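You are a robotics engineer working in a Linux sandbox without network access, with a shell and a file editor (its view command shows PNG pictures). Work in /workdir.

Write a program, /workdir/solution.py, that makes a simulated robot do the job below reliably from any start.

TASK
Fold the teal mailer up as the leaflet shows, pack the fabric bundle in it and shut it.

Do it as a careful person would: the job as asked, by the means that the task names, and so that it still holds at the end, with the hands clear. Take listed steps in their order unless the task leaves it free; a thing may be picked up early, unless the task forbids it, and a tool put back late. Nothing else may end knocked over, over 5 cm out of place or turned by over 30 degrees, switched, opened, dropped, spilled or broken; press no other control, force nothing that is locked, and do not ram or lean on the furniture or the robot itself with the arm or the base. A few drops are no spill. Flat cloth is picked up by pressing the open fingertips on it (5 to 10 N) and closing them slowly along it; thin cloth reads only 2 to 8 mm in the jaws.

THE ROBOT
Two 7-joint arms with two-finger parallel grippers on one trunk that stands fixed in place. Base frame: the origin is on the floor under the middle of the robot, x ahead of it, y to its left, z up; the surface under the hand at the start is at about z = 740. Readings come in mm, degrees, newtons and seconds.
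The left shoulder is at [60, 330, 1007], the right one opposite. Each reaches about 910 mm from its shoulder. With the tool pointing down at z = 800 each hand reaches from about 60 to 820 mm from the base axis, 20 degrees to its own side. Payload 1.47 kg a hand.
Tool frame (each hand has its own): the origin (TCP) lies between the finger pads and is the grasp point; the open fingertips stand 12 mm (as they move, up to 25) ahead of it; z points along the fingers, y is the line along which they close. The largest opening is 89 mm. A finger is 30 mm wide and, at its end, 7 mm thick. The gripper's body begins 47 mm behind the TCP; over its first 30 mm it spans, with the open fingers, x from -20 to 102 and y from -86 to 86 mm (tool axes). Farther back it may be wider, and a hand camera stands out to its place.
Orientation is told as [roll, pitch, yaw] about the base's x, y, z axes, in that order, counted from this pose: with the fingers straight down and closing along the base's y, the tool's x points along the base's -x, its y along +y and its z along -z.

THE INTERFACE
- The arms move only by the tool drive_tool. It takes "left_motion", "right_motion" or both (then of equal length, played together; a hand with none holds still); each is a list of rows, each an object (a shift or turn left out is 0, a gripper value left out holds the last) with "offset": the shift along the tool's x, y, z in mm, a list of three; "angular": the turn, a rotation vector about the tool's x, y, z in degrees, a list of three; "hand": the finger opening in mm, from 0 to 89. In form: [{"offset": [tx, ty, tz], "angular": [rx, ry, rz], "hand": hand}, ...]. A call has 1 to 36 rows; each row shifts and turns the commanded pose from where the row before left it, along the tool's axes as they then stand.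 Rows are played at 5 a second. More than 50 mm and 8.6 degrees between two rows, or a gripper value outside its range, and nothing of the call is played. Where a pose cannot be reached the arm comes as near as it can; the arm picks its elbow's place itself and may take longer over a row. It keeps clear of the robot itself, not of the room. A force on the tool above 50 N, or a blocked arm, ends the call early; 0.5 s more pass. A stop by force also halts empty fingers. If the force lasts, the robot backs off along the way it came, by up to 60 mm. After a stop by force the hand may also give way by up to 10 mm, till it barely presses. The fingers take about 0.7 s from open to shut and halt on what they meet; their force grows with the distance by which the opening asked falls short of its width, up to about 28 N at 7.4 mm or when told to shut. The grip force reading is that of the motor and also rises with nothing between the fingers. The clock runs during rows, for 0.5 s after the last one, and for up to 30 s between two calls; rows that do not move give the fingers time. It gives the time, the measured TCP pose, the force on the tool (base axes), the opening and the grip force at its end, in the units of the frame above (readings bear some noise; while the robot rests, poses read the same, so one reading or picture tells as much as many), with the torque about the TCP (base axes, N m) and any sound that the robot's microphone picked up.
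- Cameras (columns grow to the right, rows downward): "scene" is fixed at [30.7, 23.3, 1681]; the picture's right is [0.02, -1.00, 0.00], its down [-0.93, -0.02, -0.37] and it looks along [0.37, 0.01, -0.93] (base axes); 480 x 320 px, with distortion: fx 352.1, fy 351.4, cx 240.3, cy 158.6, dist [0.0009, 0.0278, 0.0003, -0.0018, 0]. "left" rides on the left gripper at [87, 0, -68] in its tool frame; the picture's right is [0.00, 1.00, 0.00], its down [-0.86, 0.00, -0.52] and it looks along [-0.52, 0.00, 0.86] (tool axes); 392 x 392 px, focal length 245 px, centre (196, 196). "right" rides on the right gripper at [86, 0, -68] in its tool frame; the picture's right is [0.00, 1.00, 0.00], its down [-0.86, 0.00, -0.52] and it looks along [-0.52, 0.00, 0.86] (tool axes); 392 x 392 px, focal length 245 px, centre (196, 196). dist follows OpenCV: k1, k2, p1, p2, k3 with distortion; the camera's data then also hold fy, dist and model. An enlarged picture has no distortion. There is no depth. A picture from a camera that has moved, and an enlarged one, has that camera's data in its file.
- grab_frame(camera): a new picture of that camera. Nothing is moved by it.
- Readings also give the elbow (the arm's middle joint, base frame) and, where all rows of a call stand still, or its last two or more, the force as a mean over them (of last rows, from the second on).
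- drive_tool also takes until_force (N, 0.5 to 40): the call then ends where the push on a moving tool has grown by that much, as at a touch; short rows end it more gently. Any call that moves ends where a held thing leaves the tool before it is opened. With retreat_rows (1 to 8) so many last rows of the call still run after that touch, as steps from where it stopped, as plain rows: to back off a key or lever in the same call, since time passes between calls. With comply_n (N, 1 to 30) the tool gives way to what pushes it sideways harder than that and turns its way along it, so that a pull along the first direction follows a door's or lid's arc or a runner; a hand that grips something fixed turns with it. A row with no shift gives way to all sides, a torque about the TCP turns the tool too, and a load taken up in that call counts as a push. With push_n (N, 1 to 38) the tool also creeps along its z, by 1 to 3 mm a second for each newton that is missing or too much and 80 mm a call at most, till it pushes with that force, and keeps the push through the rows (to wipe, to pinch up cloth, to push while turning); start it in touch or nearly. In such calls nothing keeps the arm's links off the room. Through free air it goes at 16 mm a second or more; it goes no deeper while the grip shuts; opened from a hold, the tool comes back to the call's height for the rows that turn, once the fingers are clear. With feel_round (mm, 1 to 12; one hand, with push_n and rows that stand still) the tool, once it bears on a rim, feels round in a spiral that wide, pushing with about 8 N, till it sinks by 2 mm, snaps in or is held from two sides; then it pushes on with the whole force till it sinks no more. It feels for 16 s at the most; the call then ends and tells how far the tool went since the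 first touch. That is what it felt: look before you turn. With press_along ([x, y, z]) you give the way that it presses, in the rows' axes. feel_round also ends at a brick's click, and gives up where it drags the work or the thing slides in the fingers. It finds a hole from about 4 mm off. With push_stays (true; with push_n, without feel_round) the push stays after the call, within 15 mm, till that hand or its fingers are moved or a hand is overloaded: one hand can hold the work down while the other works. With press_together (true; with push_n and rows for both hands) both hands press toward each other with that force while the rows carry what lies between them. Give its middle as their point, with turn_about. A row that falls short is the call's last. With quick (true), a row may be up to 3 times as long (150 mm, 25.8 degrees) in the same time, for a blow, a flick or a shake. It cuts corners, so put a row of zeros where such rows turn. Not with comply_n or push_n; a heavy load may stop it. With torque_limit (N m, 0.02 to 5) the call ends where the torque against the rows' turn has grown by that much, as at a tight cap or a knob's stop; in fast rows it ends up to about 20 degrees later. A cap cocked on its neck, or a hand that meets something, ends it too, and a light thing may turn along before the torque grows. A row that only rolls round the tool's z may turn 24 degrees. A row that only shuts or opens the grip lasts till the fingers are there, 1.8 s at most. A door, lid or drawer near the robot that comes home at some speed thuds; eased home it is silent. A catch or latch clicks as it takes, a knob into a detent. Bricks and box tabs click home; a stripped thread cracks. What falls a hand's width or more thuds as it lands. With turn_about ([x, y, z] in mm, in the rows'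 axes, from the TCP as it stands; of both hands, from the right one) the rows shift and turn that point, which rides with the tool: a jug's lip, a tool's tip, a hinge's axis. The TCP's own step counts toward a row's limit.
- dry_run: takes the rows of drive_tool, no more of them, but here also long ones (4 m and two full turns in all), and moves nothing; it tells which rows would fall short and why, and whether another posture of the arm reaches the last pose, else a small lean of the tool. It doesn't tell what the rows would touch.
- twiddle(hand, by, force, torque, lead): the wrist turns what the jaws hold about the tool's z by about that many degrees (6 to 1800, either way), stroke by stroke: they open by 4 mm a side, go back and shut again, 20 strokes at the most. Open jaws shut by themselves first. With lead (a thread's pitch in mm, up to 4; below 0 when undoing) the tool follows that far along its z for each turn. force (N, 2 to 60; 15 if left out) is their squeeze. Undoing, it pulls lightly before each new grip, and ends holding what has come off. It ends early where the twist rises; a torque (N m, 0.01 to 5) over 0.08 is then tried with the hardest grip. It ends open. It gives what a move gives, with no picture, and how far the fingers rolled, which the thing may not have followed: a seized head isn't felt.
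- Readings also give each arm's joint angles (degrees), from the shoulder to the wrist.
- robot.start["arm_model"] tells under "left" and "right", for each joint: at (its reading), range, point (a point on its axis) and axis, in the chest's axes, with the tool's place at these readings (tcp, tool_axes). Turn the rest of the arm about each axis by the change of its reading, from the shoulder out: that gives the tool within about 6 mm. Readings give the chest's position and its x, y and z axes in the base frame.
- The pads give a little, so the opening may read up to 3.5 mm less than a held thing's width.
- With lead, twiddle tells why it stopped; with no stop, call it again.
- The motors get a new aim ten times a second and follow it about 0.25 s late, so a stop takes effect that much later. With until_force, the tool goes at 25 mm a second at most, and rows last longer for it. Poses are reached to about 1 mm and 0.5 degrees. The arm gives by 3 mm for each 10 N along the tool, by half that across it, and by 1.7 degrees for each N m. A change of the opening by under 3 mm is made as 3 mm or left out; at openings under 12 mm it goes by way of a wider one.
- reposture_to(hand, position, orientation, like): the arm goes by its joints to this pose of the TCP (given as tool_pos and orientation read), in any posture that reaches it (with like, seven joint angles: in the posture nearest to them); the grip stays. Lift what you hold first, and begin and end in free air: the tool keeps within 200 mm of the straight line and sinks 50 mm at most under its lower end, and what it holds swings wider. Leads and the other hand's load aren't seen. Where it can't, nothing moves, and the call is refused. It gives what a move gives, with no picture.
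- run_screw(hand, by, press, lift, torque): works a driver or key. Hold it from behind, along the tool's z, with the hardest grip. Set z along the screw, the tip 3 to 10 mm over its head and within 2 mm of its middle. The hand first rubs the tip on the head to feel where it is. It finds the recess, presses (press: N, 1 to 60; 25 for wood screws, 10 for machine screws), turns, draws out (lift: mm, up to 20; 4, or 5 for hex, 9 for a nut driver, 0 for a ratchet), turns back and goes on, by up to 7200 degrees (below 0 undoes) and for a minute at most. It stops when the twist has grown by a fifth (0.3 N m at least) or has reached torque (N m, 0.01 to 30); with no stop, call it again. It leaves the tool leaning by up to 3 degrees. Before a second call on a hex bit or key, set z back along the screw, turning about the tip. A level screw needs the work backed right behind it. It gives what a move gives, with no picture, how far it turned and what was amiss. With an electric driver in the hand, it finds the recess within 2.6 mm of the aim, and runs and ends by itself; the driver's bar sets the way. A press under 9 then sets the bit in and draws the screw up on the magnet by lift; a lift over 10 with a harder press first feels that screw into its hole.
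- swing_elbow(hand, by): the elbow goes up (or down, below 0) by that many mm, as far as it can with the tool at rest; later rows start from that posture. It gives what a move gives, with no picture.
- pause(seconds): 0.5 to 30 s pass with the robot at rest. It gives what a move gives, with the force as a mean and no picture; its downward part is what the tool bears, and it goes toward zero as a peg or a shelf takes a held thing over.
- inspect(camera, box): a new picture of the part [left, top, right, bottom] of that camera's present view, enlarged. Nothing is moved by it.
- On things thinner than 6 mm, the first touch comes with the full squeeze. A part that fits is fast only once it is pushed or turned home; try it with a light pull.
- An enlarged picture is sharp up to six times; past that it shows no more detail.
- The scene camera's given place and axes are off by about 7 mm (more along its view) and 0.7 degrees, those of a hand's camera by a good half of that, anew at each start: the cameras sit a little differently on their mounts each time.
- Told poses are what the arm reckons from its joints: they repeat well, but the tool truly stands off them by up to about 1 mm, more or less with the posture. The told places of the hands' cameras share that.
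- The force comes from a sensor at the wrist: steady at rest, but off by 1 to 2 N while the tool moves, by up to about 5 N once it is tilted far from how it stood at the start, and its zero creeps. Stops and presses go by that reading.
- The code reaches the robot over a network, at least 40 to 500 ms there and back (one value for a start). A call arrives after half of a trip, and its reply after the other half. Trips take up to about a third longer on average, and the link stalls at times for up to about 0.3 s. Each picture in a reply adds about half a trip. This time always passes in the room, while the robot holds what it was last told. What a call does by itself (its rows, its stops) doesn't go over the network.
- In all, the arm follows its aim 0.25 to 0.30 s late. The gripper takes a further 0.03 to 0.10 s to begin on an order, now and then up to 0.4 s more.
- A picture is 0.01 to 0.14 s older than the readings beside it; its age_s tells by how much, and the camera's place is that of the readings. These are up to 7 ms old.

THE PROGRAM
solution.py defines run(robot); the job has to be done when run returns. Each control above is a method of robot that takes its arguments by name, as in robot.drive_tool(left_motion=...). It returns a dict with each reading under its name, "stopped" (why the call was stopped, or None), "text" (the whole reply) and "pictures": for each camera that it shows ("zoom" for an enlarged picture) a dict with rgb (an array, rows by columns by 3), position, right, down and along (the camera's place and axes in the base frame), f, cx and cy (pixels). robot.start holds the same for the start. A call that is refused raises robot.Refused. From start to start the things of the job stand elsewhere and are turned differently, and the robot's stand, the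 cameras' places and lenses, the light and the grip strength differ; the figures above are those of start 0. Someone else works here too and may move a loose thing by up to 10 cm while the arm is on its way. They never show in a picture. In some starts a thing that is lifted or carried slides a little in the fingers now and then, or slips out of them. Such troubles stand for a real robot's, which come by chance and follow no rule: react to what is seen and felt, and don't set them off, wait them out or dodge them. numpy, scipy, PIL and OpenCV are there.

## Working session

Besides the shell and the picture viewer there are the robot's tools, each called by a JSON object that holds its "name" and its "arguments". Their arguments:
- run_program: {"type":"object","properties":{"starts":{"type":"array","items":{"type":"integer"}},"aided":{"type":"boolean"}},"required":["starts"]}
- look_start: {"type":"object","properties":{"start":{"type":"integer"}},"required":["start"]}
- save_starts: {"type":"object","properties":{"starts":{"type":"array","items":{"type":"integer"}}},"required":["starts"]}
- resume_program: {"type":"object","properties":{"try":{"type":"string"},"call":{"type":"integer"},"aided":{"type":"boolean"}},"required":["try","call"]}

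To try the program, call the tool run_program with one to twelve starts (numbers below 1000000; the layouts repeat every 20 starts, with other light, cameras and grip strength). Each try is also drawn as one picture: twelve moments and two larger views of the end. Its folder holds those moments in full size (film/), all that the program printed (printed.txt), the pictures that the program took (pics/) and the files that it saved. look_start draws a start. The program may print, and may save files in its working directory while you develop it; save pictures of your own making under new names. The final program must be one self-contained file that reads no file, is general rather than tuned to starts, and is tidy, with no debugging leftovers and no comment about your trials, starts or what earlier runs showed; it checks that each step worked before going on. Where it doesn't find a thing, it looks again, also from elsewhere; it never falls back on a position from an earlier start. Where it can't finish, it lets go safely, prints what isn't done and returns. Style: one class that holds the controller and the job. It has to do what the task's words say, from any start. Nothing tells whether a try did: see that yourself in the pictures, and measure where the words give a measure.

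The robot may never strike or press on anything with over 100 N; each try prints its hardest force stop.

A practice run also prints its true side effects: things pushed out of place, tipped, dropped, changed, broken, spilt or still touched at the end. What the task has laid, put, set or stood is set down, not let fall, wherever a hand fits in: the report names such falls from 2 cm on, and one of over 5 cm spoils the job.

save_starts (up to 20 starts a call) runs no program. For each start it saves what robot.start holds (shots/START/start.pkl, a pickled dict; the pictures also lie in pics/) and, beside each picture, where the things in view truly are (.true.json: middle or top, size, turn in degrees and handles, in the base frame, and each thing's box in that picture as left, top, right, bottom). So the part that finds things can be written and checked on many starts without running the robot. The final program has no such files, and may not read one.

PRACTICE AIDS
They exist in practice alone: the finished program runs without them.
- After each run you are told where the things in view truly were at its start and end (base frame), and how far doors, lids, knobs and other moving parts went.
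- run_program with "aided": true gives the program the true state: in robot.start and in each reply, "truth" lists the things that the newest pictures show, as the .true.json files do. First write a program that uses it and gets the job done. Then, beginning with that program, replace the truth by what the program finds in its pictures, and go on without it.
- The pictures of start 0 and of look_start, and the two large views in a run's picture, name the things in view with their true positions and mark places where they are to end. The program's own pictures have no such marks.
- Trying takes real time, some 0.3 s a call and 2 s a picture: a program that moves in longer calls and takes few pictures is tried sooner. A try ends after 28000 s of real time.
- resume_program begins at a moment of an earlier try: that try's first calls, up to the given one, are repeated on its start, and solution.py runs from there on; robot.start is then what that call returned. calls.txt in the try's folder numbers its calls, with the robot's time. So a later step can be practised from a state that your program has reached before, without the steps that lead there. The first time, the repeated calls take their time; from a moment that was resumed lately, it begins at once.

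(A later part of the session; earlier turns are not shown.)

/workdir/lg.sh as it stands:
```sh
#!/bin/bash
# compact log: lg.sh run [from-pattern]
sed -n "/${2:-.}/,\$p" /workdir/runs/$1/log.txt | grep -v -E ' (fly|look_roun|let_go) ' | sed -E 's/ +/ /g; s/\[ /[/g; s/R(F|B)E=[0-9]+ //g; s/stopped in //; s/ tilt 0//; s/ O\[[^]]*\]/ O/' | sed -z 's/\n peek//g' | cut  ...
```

{"name": "run_program", "arguments": {"starts": [13,14,16,17,18,19,25,23], "aided": true}}

```text
start 13: the program ran to its end; ended at 773 s after 368 calls; force stops 0; side effects: none; picture: runs/063_start13/film.png
truly, at the start (base frame, mm): teal mailer middle [366.0, 114.0, 741.0], turned -62.0 degrees; fabric bundle middle [477.0, -174.0, 755.0], turned -153.0 degrees; teal mailer inside top [370.0, 116.0, 743.0], turned -62.0 degrees; teal mailer left lid wing middle [454.0, 282.0, 741.0], turned to 0.0 degrees (shut 90.0, open 0.0); teal mailer left back ear middle [377.0, 258.0, 741.0], turned to 0.0 degrees (shut 90.0, open 0.0); teal mailer lid middle [503.0, 185.0, 741.0], turned to -0.0 degrees (shut 90.0, open 0.0); teal mailer left outer wall middle [308.0, 226.0, 741.0], turned to 0.0 degrees (shut 90.0, open 0.0); teal mailer left wall top middle [295.0, 250.0, 741.0], turned to 0.0 degrees (shut 90.0, open 0.0); teal mailer back wall middle [435.0, 150.0, 741.0], turned to -0.0 degrees (shut 90.0, open 0.0); teal mailer right inner wall middle [450.0, -46.0, 741.0], turned to 0.0 degrees (shut 90.0, open 0.0); teal mailer left inner wall middle [283.0, 274.0, 741.0], turned to 0.0 degrees (shut 90.0, open 0.0); teal mailer right wall top middle [438.0, -23.0, 741.0], turned to 0.0 degrees (shut 90.0, open 0.0); teal mailer tuck flap middle [567.0, 218.0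, 741.0], turned to -0.0 degrees (shut 90.0, open 0.0); teal mailer right front ear middle [356.0, -31.0, 741.0], turned to -0.0 degrees (shut 90.0, open 0.0); teal mailer right outer wall middle [425.0, 1.0, 741.0], turned to 0.0 degrees (shut 90.0, open 0.0); teal mailer left front ear middle [242.0, 188.0, 741.0], turned to -0.0 degrees (shut 90.0, open 0.0)
truly, at the end (base frame, mm): teal mailer middle [371.0, -3.0, 741.0], turned -89.0 degrees; fabric bundle middle [370.0, -4.0, 758.0], turned -89.0 degrees; teal mailer inside top [375.0, -3.0, 743.0], turned -89.0 degrees; teal mailer tuck flap middle [385.0, -3.0, 898.0], turned to 60.5 degrees (shut 90.0, open 0.0); teal mailer left lid wing middle [396.0, 90.0, 838.0], turned to 88.9 degrees (shut 90.0, open 0.0); teal mailer right lid wing middle [399.0, -95.0, 838.0], turned to 90.3 degrees (shut 90.0, open 0.0); teal mailer lid middle [414.0, -2.0, 840.0], turned to 9.7 degrees (shut 90.0, open 0.0); teal mailer left wall top middle [369.0, 97.0, 789.0], turned to 85.7 degrees (shut 90.0, open 0.0); teal mailer right wall top middle [373.0, -103.0, 789.0], turned to 89.8 degrees (shut 90.0, open 0.0); teal mailer left outer wall middle [369.0, 100.0, 765.0], turned to 89.4 degrees (shut 90.0, open 0.0); teal mailer right outer wall middle [373.0, -107.0, 765.0], turned to 89.4 degrees (shut 90.0, open 0.0); teal mailer right inner wall middle [373.0, -100.0, 766.0], turned to 89.3 degrees (shut 90.0, open 0.0); teal mailer back wall middle [424.0, -2.0, 765.0], turned to 91.0 degrees (shut 90.0, open 0.0); teal mailer front wall middle [317.0, -4.0, 765.0], turned to 89.6 degrees (shut 90.0, open 0.0); leaflet middle [775.0, 95.0, 873.0], turned -79.0 degrees
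truly, parts that move: teal mailer left lid wing turns from 90 (shut) to 0 (open) degrees: 0 at the start, 0 to 89 on the way, 88.9 at the end; teal mailer left back ear turns from 90 (shut) to 0 (open) degrees: 0 at the start, -63.2 to 121 on the way, 89.4 at the end; teal mailer lid turns from 90 (shut) to 0 (open) degrees: -0 at the start, -18.1 to 30.8 on the way, 9.7 at the end; teal mailer left outer wall turns from 90 (shut) to 0 (open) degrees: 0 at the start, 0 to 90.6 on the way, 89.4 at the end; teal mailer left wall top turns from 90 (shut) to 0 (open) degrees: 0 at the start, 0 to 86.1 on the way, 85.7 at the end; teal mailer back wall turns from 90 (shut) to 0 (open) degrees: -0 at the start, -0 to 159.4 on the way, 91 at the end; teal mailer right inner wall turns from 90 (shut) to 0 (open) degrees: 0 at the start, 0 to 101.3 on the way, 89.3 at the end; teal mailer left inner wall turns from 90 (shut) to 0 (open) degrees: 0 at the start, 0 to 109.8 on the way, 93.4 at the end
Not done: lower the lid, and all that follows it (four tries did not do it).

start 14: the program ran to its end; ended at 926 s after 385 calls; force stops 2, the hardest at 50 N; side effects: none; picture: runs/063_start14/film.png
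truly, at the start (base frame, mm): teal mailer middle [391.0, 93.0, 741.0], turned -93.0 degrees; fabric bundle middle [498.0, -133.0, 755.0], turned 166.0 degrees; teal mailer inside top [395.0, 93.0, 743.0], turned -93.0 degrees; teal mailer left back ear middle [474.0, 212.0, 741.0], turned to 0.0 degrees (shut 90.0, open 0.0); teal mailer left wall top middle [400.0, 247.0, 741.0], turned to 0.0 degrees (shut 90.0, open 0.0); teal mailer left outer wall middle [398.0, 220.0, 741.0], turned to 0.0 degrees (shut 90.0, open 0.0); teal mailer left inner wall middle [401.0, 273.0, 741.0], turned to 0.0 degrees (shut 90.0, open 0.0); teal mailer left lid wing middle [552.0, 194.0, 741.0], turned to 0.0 degrees (shut 90.0, open 0.0); teal mailer back wall middle [469.0, 89.0, 741.0], turned to -0.0 degrees (shut 90.0, open 0.0); teal mailer left front ear middle [322.0, 220.0, 741.0], turned to -0.0 degrees (shut 90.0, open 0.0); teal mailer lid middle [545.0, 85.0, 741.0], turned to -0.0 degrees (shut 90.0, open 0.0); teal mailer tuck flap middle [617.0, 81.0, 741.0], turned to -0.0 degrees (shut 90.0, open 0.0); teal mailer front wall middle [314.0, 97.0, 741.0], turned to 0.0 degrees (shut 90.0, open 0.0); teal mailer right inner wall middle [382.0, -87.0, 741.0], turned to 0.0 degrees (shut 90.0, open 0.0); teal mailer right wall top middle [383.0, -60.0, 741.0], turned to 0.0 degrees (shut 90.0, open 0.0); teal mailer right outer wall middle [385.0, -34.0, 741.0], turned to 0.0 degrees (shut 90.0, open 0.0)
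truly, at the end (base frame, mm): teal mailer middle [369.0, 0.0, 741.0], turned -89.0 degrees; fabric bundle middle [367.0, 1.0, 758.0], turned -88.0 degrees; teal mailer inside top [373.0, 0.0, 743.0], turned -89.0 degrees; teal mailer tuck flap middle [391.0, 0.0, 900.0], turned to 61.7 degrees (shut 90.0, open 0.0); teal mailer left lid wing middle [397.0, 94.0, 840.0], turned to 86.9 degrees (shut 90.0, open 0.0); teal mailer right lid wing middle [401.0, -92.0, 840.0], turned to 89.1 degrees (shut 90.0, open 0.0); teal mailer lid middle [416.0, 1.0, 841.0], turned to 6.4 degrees (shut 90.0, open 0.0); teal mailer left wall top middle [367.0, 100.0, 789.0], turned to 88.8 degrees (shut 90.0, open 0.0); teal mailer right wall top middle [371.0, -100.0, 789.0], turned to 87.4 degrees (shut 90.0, open 0.0); teal mailer left outer wall middle [367.0, 104.0, 765.0], turned to 89.4 degrees (shut 90.0, open 0.0); teal mailer right outer wall middle [371.0, -103.0, 765.0], turned to 89.4 degrees (shut 90.0, open 0.0); teal mailer right inner wall middle [371.0, -96.0, 766.0], turned to 91.7 degrees (shut 90.0, open 0.0); teal mailer back wall middle [423.0, 1.0, 765.0], turned to 90.7 degrees (shut 90.0, open 0.0); teal mailer front wall middle [315.0, -1.0, 765.0], turned to 89.6 degrees (shut 90.0, open 0.0); leaflet middle [797.0, 184.0, 873.0], turned -86.0 degrees
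truly, parts that move: teal mailer left back ear turns from 90 (shut) to 0 (open) degrees: 0 at the start, -74.5 to 118.9 on the way, 89.4 at the end; teal mailer left wall top turns from 90 (shut) to 0 (open) degrees: 0 at the start, 0 to 90.2 on the way, 88.8 at the end; teal mailer left outer wall turns from 90 (shut) to 0 (open) degrees: 0 at the start, 0 to 90.6 on the way, 89.4 at the end; teal mailer left inner wall turns from 90 (shut) to 0 (open) degrees: 0 at the start, 0 to 109.4 on the way, 90.3 at the end; teal mailer left lid wing turns from 90 (shut) to 0 (open) degrees: 0 at the start, 0 to 87 on the way, 86.9 at the end; teal mailer back wall turns from 90 (shut) to 0 (open) degrees: -0 at the start, -0 to 161.8 on the way, 90.7 at the end; teal mailer left front ear turns from 90 (shut) to 0 (open) degrees: -0 at the start, -70 to 149 on the way, 89.4 at the end; teal mailer lid turns from 90 (shut) to 0 (open) degrees: -0 at the start, -17 to 29.6 on the way, 6.4 at the end
Not done: lower the lid, and all that follows it (four tries did not do it).

start 16: the program ran to its end; ended at 915 s after 375 calls; force stops 0; side effects: none; picture: runs/063_start16/film.png
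truly, at the start (base frame, mm): teal mailer middle [328.0, 89.0, 741.0], turned -101.0 degrees; fabric bundle middle [381.0, -181.0, 755.0], turned 26.0 degrees; teal mailer inside top [332.0, 88.0, 743.0], turned -101.0 degrees; teal mailer right back ear middle [380.0, -46.0, 741.0], turned to 0.0 degrees (shut 90.0, open 0.0); teal mailer right inner wall middle [295.0, -88.0, 741.0], turned to 0.0 degrees (shut 90.0, open 0.0); teal mailer right wall top middle [299.0, -63.0, 741.0], turned to 0.0 degrees (shut 90.0, open 0.0); teal mailer right lid wing middle [460.0, -46.0, 741.0], turned to 0.0 degrees (shut 90.0, open 0.0); teal mailer right outer wall middle [304.0, -36.0, 741.0], turned to 0.0 degrees (shut 90.0, open 0.0); teal mailer left back ear middle [425.0, 196.0, 741.0], turned to 0.0 degrees (shut 90.0, open 0.0); teal mailer left wall top middle [356.0, 240.0, 741.0], turned to 0.0 degrees (shut 90.0, open 0.0); teal mailer left outer wall middle [351.0, 214.0, 741.0], turned to 0.0 degrees (shut 90.0, open 0.0); teal mailer left inner wall middle [360.0, 266.0, 741.0], turned to 0.0 degrees (shut 90.0, open 0.0); teal mailer left lid wing middle [500.0, 167.0, 741.0], turned to 0.0 degrees (shut 90.0, open 0.0); teal mailer right front ear middle [230.0, -18.0, 741.0], turned to -0.0 degrees (shut 90.0, open 0.0); teal mailer back wall middle [404.0, 75.0, 741.0], turned to -0.0 degrees (shut 90.0, open 0.0); teal mailer left front ear middle [275.0, 224.0, 741.0], turned to -0.0 degrees (shut 90.0, open 0.0)
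truly, at the end (base frame, mm): teal mailer middle [376.0, 0.0, 741.0], turned -90.0 degrees; fabric bundle middle [376.0, 1.0, 758.0], turned 90.0 degrees; teal mailer inside top [380.0, 0.0, 743.0], turned -90.0 degrees; teal mailer tuck flap middle [378.0, 0.0, 892.0], turned to 61.6 degrees (shut 90.0, open 0.0); teal mailer left lid wing middle [397.0, 93.0, 835.0], turned to 89.8 degrees (shut 90.0, open 0.0); teal mailer right lid wing middle [398.0, -92.0, 835.0], turned to 87.7 degrees (shut 90.0, open 0.0); teal mailer lid middle [414.0, 1.0, 839.0], turned to 16.4 degrees (shut 90.0, open 0.0); teal mailer left wall top middle [376.0, 101.0, 789.0], turned to 87.4 degrees (shut 90.0, open 0.0); teal mailer right wall top middle [377.0, -100.0, 789.0], turned to 87.1 degrees (shut 90.0, open 0.0); teal mailer left outer wall middle [376.0, 104.0, 765.0], turned to 89.4 degrees (shut 90.0, open 0.0); teal mailer left inner wall middle [376.0, 97.0, 766.0], turned to 91.7 degrees (shut 90.0, open 0.0); teal mailer right outer wall middle [377.0, -103.0, 765.0], turned to 89.4 degrees (shut 90.0, open 0.0); teal mailer right inner wall middle [377.0, -96.0, 766.0], turned to 92.0 degrees (shut 90.0, open 0.0); teal mailer back wall middle [430.0, 1.0, 765.0], turned to 91.0 degrees (shut 90.0, open 0.0); teal mailer front wall middle [322.0, 0.0, 765.0], turned to 89.6 degrees (shut 90.0, open 0.0); leaflet middle [720.0, 135.0, 873.0], turned -75.0 degrees
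truly, parts that move: teal mailer right back ear turns from 90 (shut) to 0 (open) degrees: 0 at the start, -72.2 to 120.4 on the way, 89.4 at the end; teal mailer right inner wall turns from 90 (shut) to 0 (open) degrees: 0 at the start, 0 to 109.3 on the way, 92 at the end; teal mailer right wall top turns from 90 (shut) to 0 (open) degrees: 0 at the start, -0.4 to 87.4 on the way, 87.1 at the end; teal mailer right lid wing turns from 90 (shut) to 0 (open) degrees: 0 at the start, 0 to 87.8 on the way, 87.7 at the end; teal mailer right outer wall turns from 90 (shut) to 0 (open) degrees: 0 at the start, -0.5 to 90.6 on the way, 89.4 at the end; teal mailer left back ear turns from 90 (shut) to 0 (open) degrees: 0 at the start, -72.2 to 119.8 on the way, 89.4 at the end; teal mailer left wall top turns from 90 (shut) to 0 (open) degrees: 0 at the start, 0 to 89 on the way, 87.4 at the end; teal mailer left outer wall turns from 90 (shut) to 0 (open) degrees: 0 at the start, -0.1 to 90.6 on the way, 89.4 at the end
Not done: lower the lid, and all that follows it (four tries did not do it).

start 17: the program ran to its end; ended at 827 s after 398 calls; force stops 2, the hardest at 50 N; side effects: none; picture: runs/063_start17/film.png
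truly, at the start (base frame, mm): teal mailer middle [344.0, 84.0, 741.0], turned -103.0 degrees; fabric bundle middle [563.0, -152.0, 755.0], turned -169.0 degrees; teal mailer inside top [348.0, 83.0, 743.0], turned -103.0 degrees; teal mailer left wall top middle [379.0, 233.0, 741.0], turned to 0.0 degrees (shut 90.0, open 0.0); teal mailer left inner wall middle [386.0, 259.0, 741.0], turned to 0.0 degrees (shut 90.0, open 0.0); teal mailer left outer wall middle [373.0, 207.0, 741.0], turned to 0.0 degrees (shut 90.0, open 0.0); teal mailer left back ear middle [447.0, 186.0, 741.0], turned to 0.0 degrees (shut 90.0, open 0.0); teal mailer right lid wing middle [470.0, -58.0, 741.0], turned to 0.0 degrees (shut 90.0, open 0.0); teal mailer right back ear middle [390.0, -54.0, 741.0], turned to 0.0 degrees (shut 90.0, open 0.0); teal mailer left front ear middle [298.0, 221.0, 741.0], turned to -0.0 degrees (shut 90.0, open 0.0); teal mailer left lid wing middle [520.0, 153.0, 741.0], turned to 0.0 degrees (shut 90.0, open 0.0); teal mailer right inner wall middle [302.0, -92.0, 741.0], turned to 0.0 degrees (shut 90.0, open 0.0); teal mailer right wall top middle [308.0, -66.0, 741.0], turned to 0.0 degrees (shut 90.0, open 0.0); teal mailer right outer wall middle [314.0, -40.0, 741.0], turned to 0.0 degrees (shut 90.0, open 0.0); teal mailer back wall middle [419.0, 66.0, 741.0], turned to -0.0 degrees (shut 90.0, open 0.0); teal mailer front wall middle [269.0, 101.0, 741.0], turned to 0.0 degrees (shut 90.0, open 0.0)
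truly, at the end (base frame, mm): teal mailer inside top [399.0, -2.0, 743.0], turned -93.0 degrees; teal mailer left wall top middle [400.0, 98.0, 789.0], turned to 90.4 degrees (shut 90.0, open 0.0); teal mailer left lid wing middle [399.0, 90.0, 769.0], turned to 89.0 degrees (shut 90.0, open 0.0); teal mailer left outer wall middle [400.0, 102.0, 765.0], turned to 89.4 degrees (shut 90.0, open 0.0); teal mailer right wall top middle [390.0, -102.0, 789.0], turned to 88.3 degrees (shut 90.0, open 0.0); teal mailer left inner wall middle [400.0, 94.0, 765.0], turned to 88.8 degrees (shut 90.0, open 0.0); teal mailer lid middle [396.0, -2.0, 786.0], turned to 91.0 degrees (shut 90.0, open 0.0); teal mailer right lid wing middle [390.0, -94.0, 769.0], turned to 88.6 degrees (shut 90.0, open 0.0); teal mailer right outer wall middle [390.0, -105.0, 765.0], turned to 89.4 degrees (shut 90.0, open 0.0); teal mailer right inner wall middle [391.0, -98.0, 766.0], turned to 90.8 degrees (shut 90.0, open 0.0); teal mailer back wall middle [449.0, -4.0, 765.0], turned to 91.5 degrees (shut 90.0, open 0.0); teal mailer front wall middle [341.0, 1.0, 765.0], turned to 89.0 degrees (shut 90.0, open 0.0); teal mailer tuck flap middle [344.0, 0.0, 764.0], turned to 88.5 degrees (shut 90.0, open 0.0); leaflet middle [753.0, 127.0, 873.0], turned -85.0 degrees
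truly, parts that move: teal mailer left wall top turns from 90 (shut) to 0 (open) degrees: 0 at the start, 0 to 92 on the way, 90.4 at the end; teal mailer left inner wall turns from 90 (shut) to 0 (open) degrees: 0 at the start, 0 to 107 on the way, 88.8 at the end; teal mailer left outer wall turns from 90 (shut) to 0 (open) degrees: 0 at the start, 0 to 90.6 on the way, 89.4 at the end; teal mailer left back ear turns from 90 (shut) to 0 (open) degrees: 0 at the start, -67.2 to 120.5 on the way, 89.4 at the end; teal mailer right lid wing turns from 90 (shut) to 0 (open) degrees: 0 at the start, 0 to 88.6 on the way, 88.6 at the end; teal mailer right back ear turns from 90 (shut) to 0 (open) degrees: 0 at the start, -67.2 to 120.7 on the way, 89.4 at the end; teal mailer left front ear turns from 90 (shut) to 0 (open) degrees: -0 at the start, -65.8 to 151.1 on the way, 89.4 at the end; teal mailer left lid wing turns from 90 (shut) to 0 (open) degrees: 0 at the start, 0 to 89.1 on the way, 89 at the end
The mailer is folded, packed and shut.

start 18: the program ran to its end; ended at 793 s after 351 calls; force stops 0; side effects: none; picture: runs/063_start18/film.png
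truly, at the start (base frame, mm): teal mailer middle [338.0, -8.0, 741.0], turned -107.0 degrees; fabric bundle middle [490.0, -317.0, 755.0], turned 32.0 degrees; teal mailer inside top [341.0, -10.0, 743.0], turned -107.0 degrees; teal mailer left back ear middle [447.0, 86.0, 741.0], turned to 0.0 degrees (shut 90.0, open 0.0); teal mailer left lid wing middle [518.0, 49.0, 741.0], turned to 0.0 degrees (shut 90.0, open 0.0); teal mailer left outer wall middle [376.0, 113.0, 741.0], turned to 0.0 degrees (shut 90.0, open 0.0); teal mailer left wall top middle [384.0, 138.0, 741.0], turned to 0.0 degrees (shut 90.0, open 0.0); teal mailer left inner wall middle [392.0, 163.0, 741.0], turned to 0.0 degrees (shut 90.0, open 0.0); teal mailer back wall middle [412.0, -32.0, 741.0], turned to -0.0 degrees (shut 90.0, open 0.0); teal mailer lid middle [484.0, -55.0, 741.0], turned to -0.0 degrees (shut 90.0, open 0.0); teal mailer left front ear middle [302.0, 132.0, 741.0], turned to -0.0 degrees (shut 90.0, open 0.0); teal mailer tuck flap middle [553.0, -76.0, 741.0], turned to -0.0 degrees (shut 90.0, open 0.0); teal mailer front wall middle [264.0, 15.0, 741.0], turned to 0.0 degrees (shut 90.0, open 0.0); teal mailer right lid wing middle [453.0, -159.0, 741.0], turned to 0.0 degrees (shut 90.0, open 0.0); teal mailer right back ear middle [373.0, -149.0, 741.0], turned to 0.0 degrees (shut 90.0, open 0.0); teal mailer right outer wall middle [299.0, -130.0, 741.0], turned to 0.0 degrees (shut 90.0, open 0.0)
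truly, at the end (base frame, mm): teal mailer middle [396.0, 2.0, 741.0], turned -89.0 degrees; fabric bundle middle [393.0, 4.0, 758.0], turned 92.0 degrees; teal mailer inside top [400.0, 2.0, 743.0], turned -89.0 degrees; teal mailer tuck flap middle [395.0, 2.0, 892.0], turned to 57.6 degrees (shut 90.0, open 0.0); teal mailer left lid wing middle [413.0, 95.0, 834.0], turned to 89.3 degrees (shut 90.0, open 0.0); teal mailer right lid wing middle [418.0, -90.0, 834.0], turned to 87.4 degrees (shut 90.0, open 0.0); teal mailer lid middle [432.0, 3.0, 838.0], turned to 18.5 degrees (shut 90.0, open 0.0); teal mailer left wall top middle [394.0, 103.0, 789.0], turned to 87.6 degrees (shut 90.0, open 0.0); teal mailer right wall top middle [399.0, -98.0, 789.0], turned to 88.4 degrees (shut 90.0, open 0.0); teal mailer left outer wall middle [394.0, 106.0, 765.0], turned to 89.4 degrees (shut 90.0, open 0.0); teal mailer left inner wall middle [394.0, 99.0, 766.0], turned to 91.5 degrees (shut 90.0, open 0.0); teal mailer right outer wall middle [399.0, -101.0, 765.0], turned to 89.4 degrees (shut 90.0, open 0.0); teal mailer right inner wall middle [399.0, -94.0, 766.0], turned to 90.7 degrees (shut 90.0, open 0.0); teal mailer back wall middle [450.0, 4.0, 765.0], turned to 91.1 degrees (shut 90.0, open 0.0); teal mailer front wall middle [342.0, 1.0, 765.0], turned to 89.6 degrees (shut 90.0, open 0.0); leaflet middle [804.0, 66.0, 873.0], turned -91.0 degrees
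truly, parts that move: teal mailer left back ear turns from 90 (shut) to 0 (open) degrees: 0 at the start, -63.9 to 119.7 on the way, 89.4 at the end; teal mailer left lid wing turns from 90 (shut) to 0 (open) degrees: 0 at the start, 0 to 89.4 on the way, 89.3 at the end; teal mailer left outer wall turns from 90 (shut) to 0 (open) degrees: 0 at the start, 0 to 90.6 on the way, 89.4 at the end; teal mailer left wall top turns from 90 (shut) to 0 (open) degrees: 0 at the start, 0 to 89.2 on the way, 87.6 at the end; teal mailer left inner wall turns from 90 (shut) to 0 (open) degrees: 0 at the start, 0 to 109.5 on the way, 91.5 at the end; teal mailer back wall turns from 90 (shut) to 0 (open) degrees: -0 at the start, -0 to 159.4 on the way, 91.1 at the end; teal mailer lid turns from 90 (shut) to 0 (open) degrees: -0 at the start, -19.1 to 39 on the way, 18.5 at the end; teal mailer left front ear turns from 90 (shut) to 0 (open) degrees: -0 at the start, -68.9 to 150.4 on the way, 89.4 at the end
Not done: lower the lid, and all that follows it (four tries did not do it).

start 19: the program ran to its end; ended at 921 s after 375 calls; force stops 0; side effects: none; picture: runs/063_start19/film.png
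truly, at the start (base frame, mm): teal mailer middle [361.0, 239.0, 741.0], turned -126.0 degrees; fabric bundle middle [351.0, -84.0, 755.0], turned -120.0 degrees; teal mailer inside top [364.0, 237.0, 743.0], turned -126.0 degrees; teal mailer right lid wing middle [422.0, 60.0, 741.0], turned to 0.0 degrees (shut 90.0, open 0.0); teal mailer tuck flap middle [543.0, 106.0, 741.0], turned to -0.0 degrees (shut 90.0, open 0.0); teal mailer lid middle [485.0, 149.0, 741.0], turned to -0.0 degrees (shut 90.0, open 0.0); teal mailer right back ear middle [350.0, 95.0, 741.0], turned to 0.0 degrees (shut 90.0, open 0.0); teal mailer left inner wall middle [467.0, 385.0, 741.0], turned to 0.0 degrees (shut 90.0, open 0.0); teal mailer left front ear middle [372.0, 384.0, 741.0], turned to -0.0 degrees (shut 90.0, open 0.0); teal mailer left wall top middle [452.0, 364.0, 741.0], turned to 0.0 degrees (shut 90.0, open 0.0); teal mailer back wall middle [424.0, 193.0, 741.0], turned to -0.0 degrees (shut 90.0, open 0.0); teal mailer left outer wall middle [436.0, 342.0, 741.0], turned to 0.0 degrees (shut 90.0, open 0.0); teal mailer right outer wall middle [286.0, 137.0, 741.0], turned to 0.0 degrees (shut 90.0, open 0.0); teal mailer right wall top middle [270.0, 115.0, 741.0], turned to 0.0 degrees (shut 90.0, open 0.0); teal mailer right inner wall middle [255.0, 94.0, 741.0], turned to 0.0 degrees (shut 90.0, open 0.0); teal mailer left lid wing middle [550.0, 236.0, 741.0], turned to 0.0 degrees (shut 90.0, open 0.0)
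truly, at the end (base frame, mm): teal mailer middle [368.0, 1.0, 741.0], turned -89.0 degrees; fabric bundle middle [365.0, 3.0, 758.0], turned -89.0 degrees; teal mailer inside top [372.0, 1.0, 743.0], turned -89.0 degrees; teal mailer tuck flap middle [389.0, 1.0, 900.0], turned to 61.0 degrees (shut 90.0, open 0.0); teal mailer left lid wing middle [396.0, 94.0, 840.0], turned to 88.2 degrees (shut 90.0, open 0.0); teal mailer right lid wing middle [400.0, -91.0, 840.0], turned to 86.4 degrees (shut 90.0, open 0.0); teal mailer lid middle [414.0, 2.0, 841.0], turned to 7.2 degrees (shut 90.0, open 0.0); teal mailer left wall top middle [366.0, 101.0, 789.0], turned to 87.3 degrees (shut 90.0, open 0.0); teal mailer right wall top middle [370.0, -99.0, 789.0], turned to 87.3 degrees (shut 90.0, open 0.0); teal mailer left outer wall middle [365.0, 105.0, 765.0], turned to 89.4 degrees (shut 90.0, open 0.0); teal mailer right outer wall middle [370.0, -102.0, 765.0], turned to 89.4 degrees (shut 90.0, open 0.0); teal mailer right inner wall middle [370.0, -95.0, 766.0], turned to 91.8 degrees (shut 90.0, open 0.0); teal mailer back wall middle [422.0, 2.0, 765.0], turned to 90.4 degrees (shut 90.0, open 0.0); teal mailer front wall middle [314.0, 0.0, 765.0], turned to 89.6 degrees (shut 90.0, open 0.0); leaflet middle [762.0, 208.0, 873.0], turned -92.0 degrees
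truly, parts that move: teal mailer right lid wing turns from 90 (shut) to 0 (open) degrees: 0 at the start, 0 to 86.5 on the way, 86.4 at the end; teal mailer tuck flap turns from 90 (shut) to 0 (open) degrees: -0 at the start, -0.6 to 106 on the way, 61 at the end; teal mailer lid turns from 90 (shut) to 0 (open) degrees: -0 at the start, -17 to 30.2 on the way, 7.2 at the end; teal mailer right back ear turns from 90 (shut) to 0 (open) degrees: 0 at the start, -73.3 to 118.4 on the way, 89.5 at the end; teal mailer left inner wall turns from 90 (shut) to 0 (open) degrees: 0 at the start, 0 to 109.8 on the way, 91.8 at the end; teal mailer left front ear turns from 90 (shut) to 0 (open) degrees: -0 at the start, -67.2 to 154.1 on the way, 89.4 at the end; teal mailer left wall top turns from 90 (shut) to 0 (open) degrees: 0 at the start, 0 to 88.3 on the way, 87.3 at the end; teal mailer back wall turns from 90 (shut) to 0 (open) degrees: -0 at the start, -0 to 161.4 on the way, 90.4 at the end
Not done: lower the lid, and all that follows it (four tries did not do it).

start 25: the program ran to its end; ended at 813 s after 394 calls; force stops 0; side effects: none; picture: runs/063_start25/film.png
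truly, at the start (base frame, mm): teal mailer middle [333.0, 139.0, 741.0], turned -100.0 degrees; fabric bundle middle [367.0, -167.0, 755.0], turned 56.0 degrees; teal mailer inside top [337.0, 139.0, 743.0], turned -100.0 degrees; teal mailer right lid wing middle [468.0, 6.0, 741.0], turned to 0.0 degrees (shut 90.0, open 0.0); teal mailer right back ear middle [388.0, 5.0, 741.0], turned to 0.0 degrees (shut 90.0, open 0.0); teal mailer left inner wall middle [363.0, 317.0, 741.0], turned to 0.0 degrees (shut 90.0, open 0.0); teal mailer right inner wall middle [304.0, -38.0, 741.0], turned to 0.0 degrees (shut 90.0, open 0.0); teal mailer left wall top middle [359.0, 291.0, 741.0], turned to 0.0 degrees (shut 90.0, open 0.0); teal mailer left back ear middle [429.0, 248.0, 741.0], turned to 0.0 degrees (shut 90.0, open 0.0); teal mailer right wall top middle [308.0, -12.0, 741.0], turned to 0.0 degrees (shut 90.0, open 0.0); teal mailer left outer wall middle [354.0, 265.0, 741.0], turned to 0.0 degrees (shut 90.0, open 0.0); teal mailer right outer wall middle [312.0, 14.0, 741.0], turned to 0.0 degrees (shut 90.0, open 0.0); teal mailer left lid wing middle [504.0, 221.0, 741.0], turned to 0.0 degrees (shut 90.0, open 0.0); teal mailer lid middle [485.0, 114.0, 741.0], turned to -0.0 degrees (shut 90.0, open 0.0); teal mailer left front ear middle [279.0, 273.0, 741.0], turned to -0.0 degrees (shut 90.0, open 0.0); teal mailer tuck flap middle [556.0, 102.0, 741.0], turned to -0.0 degrees (shut 90.0, open 0.0)
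truly, at the end (base frame, mm): teal mailer inside top [410.0, -4.0, 743.0], turned -91.0 degrees; teal mailer left wall top middle [408.0, 97.0, 789.0], turned to 88.9 degrees (shut 90.0, open 0.0); teal mailer left lid wing middle [407.0, 88.0, 769.0], turned to 90.0 degrees (shut 90.0, open 0.0); teal mailer right wall top middle [404.0, -104.0, 789.0], turned to 87.5 degrees (shut 90.0, open 0.0); teal mailer left outer wall middle [408.0, 100.0, 765.0], turned to 89.4 degrees (shut 90.0, open 0.0); teal mailer left inner wall middle [408.0, 93.0, 766.0], turned to 90.2 degrees (shut 90.0, open 0.0); teal mailer lid middle [406.0, -4.0, 786.0], turned to 91.2 degrees (shut 90.0, open 0.0); teal mailer right lid wing middle [404.0, -96.0, 769.0], turned to 88.6 degrees (shut 90.0, open 0.0); teal mailer right outer wall middle [404.0, -107.0, 765.0], turned to 89.4 degrees (shut 90.0, open 0.0); teal mailer right inner wall middle [404.0, -100.0, 766.0], turned to 91.6 degrees (shut 90.0, open 0.0); teal mailer back wall middle [459.0, -5.0, 765.0], turned to 91.3 degrees (shut 90.0, open 0.0); teal mailer front wall middle [352.0, -2.0, 765.0], turned to 89.2 degrees (shut 90.0, open 0.0); teal mailer tuck flap middle [355.0, -3.0, 764.0], turned to 88.3 degrees (shut 90.0, open 0.0); leaflet middle [738.0, 133.0, 873.0], turned -82.0 degrees
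truly, parts that move: teal mailer right lid wing turns from 90 (shut) to 0 (open) degrees: 0 at the start, 0 to 88.6 on the way, 88.6 at the end; teal mailer right back ear turns from 90 (shut) to 0 (open) degrees: 0 at the start, -57.2 to 117.1 on the way, 89.4 at the end; teal mailer left inner wall turns from 90 (shut) to 0 (open) degrees: 0 at the start, 0 to 109.6 on the way, 90.2 at the end; teal mailer right inner wall turns from 90 (shut) to 0 (open) degrees: 0 at the start, 0 to 109.1 on the way, 91.6 at the end; teal mailer left wall top turns from 90 (shut) to 0 (open) degrees: 0 at the start, 0 to 90.1 on the way, 88.9 at the end; teal mailer left back ear turns from 90 (shut) to 0 (open) degrees: 0 at the start, -57.2 to 121.9 on the way, 89.4 at the end; teal mailer right wall top turns from 90 (shut) to 0 (open) degrees: 0 at the start, -0.4 to 88.1 on the way, 87.5 at the end; teal mailer left outer wall turns from 90 (shut) to 0 (open) degrees: 0 at the start, 0 to 90.6 on the way, 89.4 at the end
The mailer is folded, packed and shut.

start 23: the program ran to its end; ended at 778 s after 368 calls; force stops 0; side effects: none; picture: runs/063_start23/film.png
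truly, at the start (base frame, mm): teal mailer middle [351.0, 116.0, 741.0], turned -124.0 degrees; fabric bundle middle [409.0, -164.0, 755.0], turned 4.0 degrees; teal mailer inside top [354.0, 114.0, 743.0], turned -124.0 degrees; teal mailer left wall top middle [438.0, 243.0, 741.0], turned to 0.0 degrees (shut 90.0, open 0.0); teal mailer left inner wall middle [453.0, 265.0, 741.0], turned to 0.0 degrees (shut 90.0, open 0.0); teal mailer left outer wall middle [423.0, 221.0, 741.0], turned to 0.0 degrees (shut 90.0, open 0.0); teal mailer left front ear middle [358.0, 261.0, 741.0], turned to -0.0 degrees (shut 90.0, open 0.0); teal mailer right lid wing middle [417.0, -61.0, 741.0], turned to 0.0 degrees (shut 90.0, open 0.0); teal mailer left back ear middle [483.0, 175.0, 741.0], turned to 0.0 degrees (shut 90.0, open 0.0); teal mailer right back ear middle [344.0, -28.0, 741.0], turned to 0.0 degrees (shut 90.0, open 0.0); teal mailer right wall top middle [264.0, -10.0, 741.0], turned to 0.0 degrees (shut 90.0, open 0.0); teal mailer right outer wall middle [279.0, 12.0, 741.0], turned to 0.0 degrees (shut 90.0, open 0.0); teal mailer right inner wall middle [249.0, -32.0, 741.0], turned to 0.0 degrees (shut 90.0, open 0.0); teal mailer lid middle [477.0, 30.0, 741.0], turned to -0.0 degrees (shut 90.0, open 0.0); teal mailer front wall middle [287.0, 160.0, 741.0], turned to 0.0 degrees (shut 90.0, open 0.0); teal mailer left lid wing middle [540.0, 118.0, 741.0], turned to 0.0 degrees (shut 90.0, open 0.0)
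truly, at the end (base frame, mm): teal mailer middle [406.0, 2.0, 741.0], turned -89.0 degrees; fabric bundle middle [403.0, 1.0, 758.0], turned 91.0 degrees; teal mailer inside top [410.0, 2.0, 743.0], turned -89.0 degrees; teal mailer tuck flap middle [398.0, 2.0, 888.0], turned to 55.6 degrees (shut 90.0, open 0.0); teal mailer left lid wing middle [421.0, 95.0, 831.0], turned to 87.3 degrees (shut 90.0, open 0.0); teal mailer right lid wing middle [424.0, -90.0, 831.0], turned to 88.4 degrees (shut 90.0, open 0.0); teal mailer lid middle [438.0, 3.0, 837.0], turned to 22.2 degrees (shut 90.0, open 0.0); teal mailer left wall top middle [404.0, 103.0, 789.0], turned to 88.3 degrees (shut 90.0, open 0.0); teal mailer right wall top middle [408.0, -98.0, 789.0], turned to 88.0 degrees (shut 90.0, open 0.0); teal mailer left outer wall middle [404.0, 106.0, 765.0], turned to 89.4 degrees (shut 90.0, open 0.0); teal mailer left inner wall middle [404.0, 99.0, 766.0], turned to 90.8 degrees (shut 90.0, open 0.0); teal mailer right outer wall middle [408.0, -101.0, 765.0], turned to 89.4 degrees (shut 90.0, open 0.0); teal mailer right inner wall middle [407.0, -94.0, 766.0], turned to 91.1 degrees (shut 90.0, open 0.0); teal mailer back wall middle [459.0, 3.0, 765.0], turned to 91.1 degrees (shut 90.0, open 0.0); teal mailer front wall middle [352.0, 2.0, 765.0], turned to 89.6 degrees (shut 90.0, open 0.0); leaflet middle [714.0, 35.0, 873.0], turned -104.0 degrees
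truly, parts that move: teal mailer left wall top turns from 90 (shut) to 0 (open) degrees: 0 at the start, 0 to 88.7 on the way, 88.3 at the end; teal mailer left inner wall turns from 90 (shut) to 0 (open) degrees: 0 at the start, 0 to 109.5 on the way, 90.8 at the end; teal mailer left outer wall turns from 90 (shut) to 0 (open) degrees: 0 at the start, -0.1 to 90.6 on the way, 89.4 at the end; teal mailer left front ear turns from 90 (shut) to 0 (open) degrees: -0 at the start, -60.2 to 150.6 on the way, 89.4 at the end; teal mailer right lid wing turns from 90 (shut) to 0 (open) degrees: 0 at the start, 0 to 88.5 on the way, 88.4 at the end; teal mailer left back ear turns from 90 (shut) to 0 (open) degrees: 0 at the start, -61.4 to 119.3 on the way, 89.4 at the end; teal mailer right back ear turns from 90 (shut) to 0 (open) degrees: 0 at the start, -61.4 to 122.1 on the way, 89.5 at the end; teal mailer right wall top turns from 90 (shut) to 0 (open) degrees: 0 at the start, -0.4 to 88.4 on the way, 88 at the end
Not done: lower the lid, and all that follows it (four tries did not do it).
```

```bash
cd /workdir && for s in 13 17; do echo == $s; W=150 ./lg.sh 063_start$s 'pack the bundle' | sed -E 's/(L|R)(OW|WT|IW|FE|BE|W)=[0-9]+(\([-+0-9]+\))? ?//g; s/FW=[0-9]+ //; s/ OF\[[^]]*\]g89//' | head -${N:-22}; done
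```

```text
== 13
#20 call 276 t671 pack the bundle: place [370.8 -3.1 1.5] err [1.6 -0.1 0.2] match 0.88 BW=89 L=-17(+4) T=38(-3) LIW
 277 helper_as H[-66.9 122.9 248. ]F[0.3 0.4 -0.3]g89
 281 lower_lid H[54.1 0.5 185.9]F[0.3 0.9 1.1]g89 BW=89 L=-15 T=48 [-1
 283 lower_lid H[33.5 0.4 177.8]F[0.5 -0.3 1.8]g89 BW=90 L=-10 T=63 [-
 285 lower_lid H[8.6 0.3 157.1]F[-0.1 0.8 2.8]g89 BW=90 L=-3 T=88 [-1.
 287 lower_lid H[-9.9 -0.2 135.3]F[-0.9 1.2 4.6]g89 BW=91 L=9 T=107 [-
 289 lower_lid H[-45.7 0.1 120.1]F[0.5 0.3 2.5]g89 BW=92 L=26 T=93 [-1
 291 lower_lid H[-80.7 -0.4 74.2]F[0.3 0.1 -0.2]g89 BW=91 T=55 [-0.8 0
 293 lower_lid H[-85.4 0.6 52.6]F[0.4 0.2 -0.3]g89 BW=91 T=55 [-0.8 0.
 295 lower_lid H[-68. 0.2 105.7]F[0.5 0.4 -0.1]g89 BW=91 T=55 [-0.8 0.
 297 lower_lid H[-48.6 0.5 135.6]F[-0. 0.7 -0.2]g89 BW=91 T=55 [-0.8 0
#21 call 302 t699 lower the lid: place [369.7 -2.9 1.4] err [-0.3 0.1 0.3] match 0.95 BW=91 T=55(-5) 
 303 helper_as H[97.6 128.4 247.5]F[0.4 0.4 -0.3]g89
 305 lower_lid H[11.2 -0.4 177.9]F[0.4 0.6 -0.2]g89 BW=91 T=55 [0.3 -0.1 -0.3
 307 lower_lid H[-3.5 0.3 165.4]F[0.5 1. 1. ]g89 BW=91 L=5 T=66 [0.3 -0.1 -0.
 309 lower_lid H[-21.2 0.1 140. ]F[-0.1 0.4 3. ]g89 BW=91 L=14 T=90 [0.3 -0.1
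 311 lower_lid H[-35.6 -0.1 113.5]F[-1.1 1.4 4.4]g89 BW=91 L=27 T=109 [0.3 -0
 313 lower_lid H[-79. -0.2 73.9]F[0.3 0.3 -0.3]g89 BW=91 L=3 T=58 [0.3 -0.1 -
 315 lower_lid H[-84.3 0.1 52.4]F[0.4 0.4 -0.1]g89 BW=91 L=3 T=58 [0.3 -0.1 -
 317 lower_lid H[-66.8 -0.1 106.4]F[0.4 0.3 0.1]g89 BW=91 L=3 T=58 [0.3 -0.1 
 319 lower_lid H[-48.1 0.9 135.5]F[0.5 0.3 -0.2]g89 BW=91 L=3 T=58 [0.3 -0.1 
#22 call 324 t726 lower the lid: place [369.5 -3. 1.2] err [-0.5 -0. 0.1] match 0.95 BW=91 L=3 T=58 
== 17
#20 call 286 t704 pack the bundle: place [369.5 0.9 -0.8] err [0.3 1.3 -0. ] match 0.86 BW=89 L=-17 T=38 (-4
 287 helper_as H[-62.4 125.7 248.4]F[-0.4 -0.7 0. ]g89 OF[-0.3 0.1 -0.4]g88
 291 lower_lid H[63.5 0.3 185.5]F[-0.1 -0.3 0.1]g89 OF[0. 0.1 -0.3]g88 BW=89 L=-16 T=48 [-
 293 lower_lid H[42.3 0.6 178.4]F[-0.2 -1. 1.3]g89 OF[-0.3 -0.2 -0.2]g88 BW=90 L=-11 T=63 
 295 lower_lid H[16.2 0.1 160.6]F[0.1 -0.9 2.4]g89 OF[-0.1 0. -0.1]g88 BW=90 L=-3 T=85 [-0
 297 lower_lid H[-3.7 -0.1 139.5]F[-1.1 -0.1 5.6]g89 OF[-0.1 0. -0.3]g88 BW=91 L=9 T=105 [
 299 lower_lid H[-46.2 0.6 120.5]F[-0.3 -1.1 2.7]g89 OF[0. 0. -0.3]g88 BW=92 L=32 T=85 [-0
 301 lower_lid H[-80.2 0.4 73.9]F[0.1 -0.8 0. ]g89 OF[0. 0. -0.2]g88 BW=91 L=13 T=55 [0.7 
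 303 lower_lid H[-84.8 -0.2 54.8]F[-0.9 -1.4 2.9]g89 OF[-0. -0.1 -0.3]g88 BW=91 L=18 T=71 
 305 lower_lid H[-67.9 0.7 106.5]F[-0.4 -0.9 -0.2]g89 OF[-0. -0.2 -0.1]g88 BW=91 L=16 T=55 
 307 lower_lid H[-47.8 0.3 135.5]F[-0. -1. -0.3]g89 OF[0.1 -0.2 -0.2]g88 BW=91 L=16 T=55 [
#21 call 312 t733 lower the lid: place [369.3 0.7 -0.9] err [-0.9 1.1 -0.2] match 0.91 BW=91 L=16 T=55(-3) (
 313 helper_as H[101.7 123.9 247.8]F[0.1 -0.4 0.1]g89 OF[-0.1 0.1 0. ]g88
 315 lower_lid H[-17.5 0.8 163.3]F[-0. -1.1 0. ]g89 OF[-0.1 0.1 -0.1]g88 BW=91 L=16 T=55 [
 317 lower_lid H[-29.3 0.2 148.6]F[0.2 -1.4 1. ]g89 OF[0. 0. -0.2]g88 BW=91 L=21 T=65 [0.9
 319 lower_lid H[-41.5 0.1 123.6]F[-0.5 -0.7 2.9]g89 OF[0. 0. -0.1]g88 BW=91 L=31 T=86 [0.
 321 lower_lid H[-49.7 -0. 92.1]F[-1.3 -1.2 2.8]g89 OF[-0.2 0. 0. ]g88 BW=92 L=45 T=91 [13
 323 lower_lid H[-78.7 -0.1 74.4]F[-0. -0.9 0.1]g89 OF[-0.2 -0.1 -0.2]g88 BW=91 L=18 T=55 
 325 lower_lid H[-84.1 0.3 53.6]F[-0.4 -1.1 1.2]g89 OF[-0.3 0.1 -0.2]g88 BW=91 L=24 T=62 [
 327 lower_lid H[-66.7 0.9 105.8]F[0.1 -0.7 -0.1]g89 OF[-0.4 -0.1 0. ]g88 BW=91 L=21 T=55 
 329 lower_lid H[-46.9 0.2 135.6]F[0.1 -1.2 -0.4]g89 OF[-0.2 0. -0.1]g88 BW=91 L=21 T=55 [
#22 call 334 t759 lower the lid: place [382.6 0.7 -1.2] err [-0.6 0.9 -0.3] match 0.89 BW=91 L=21 T=55 
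```

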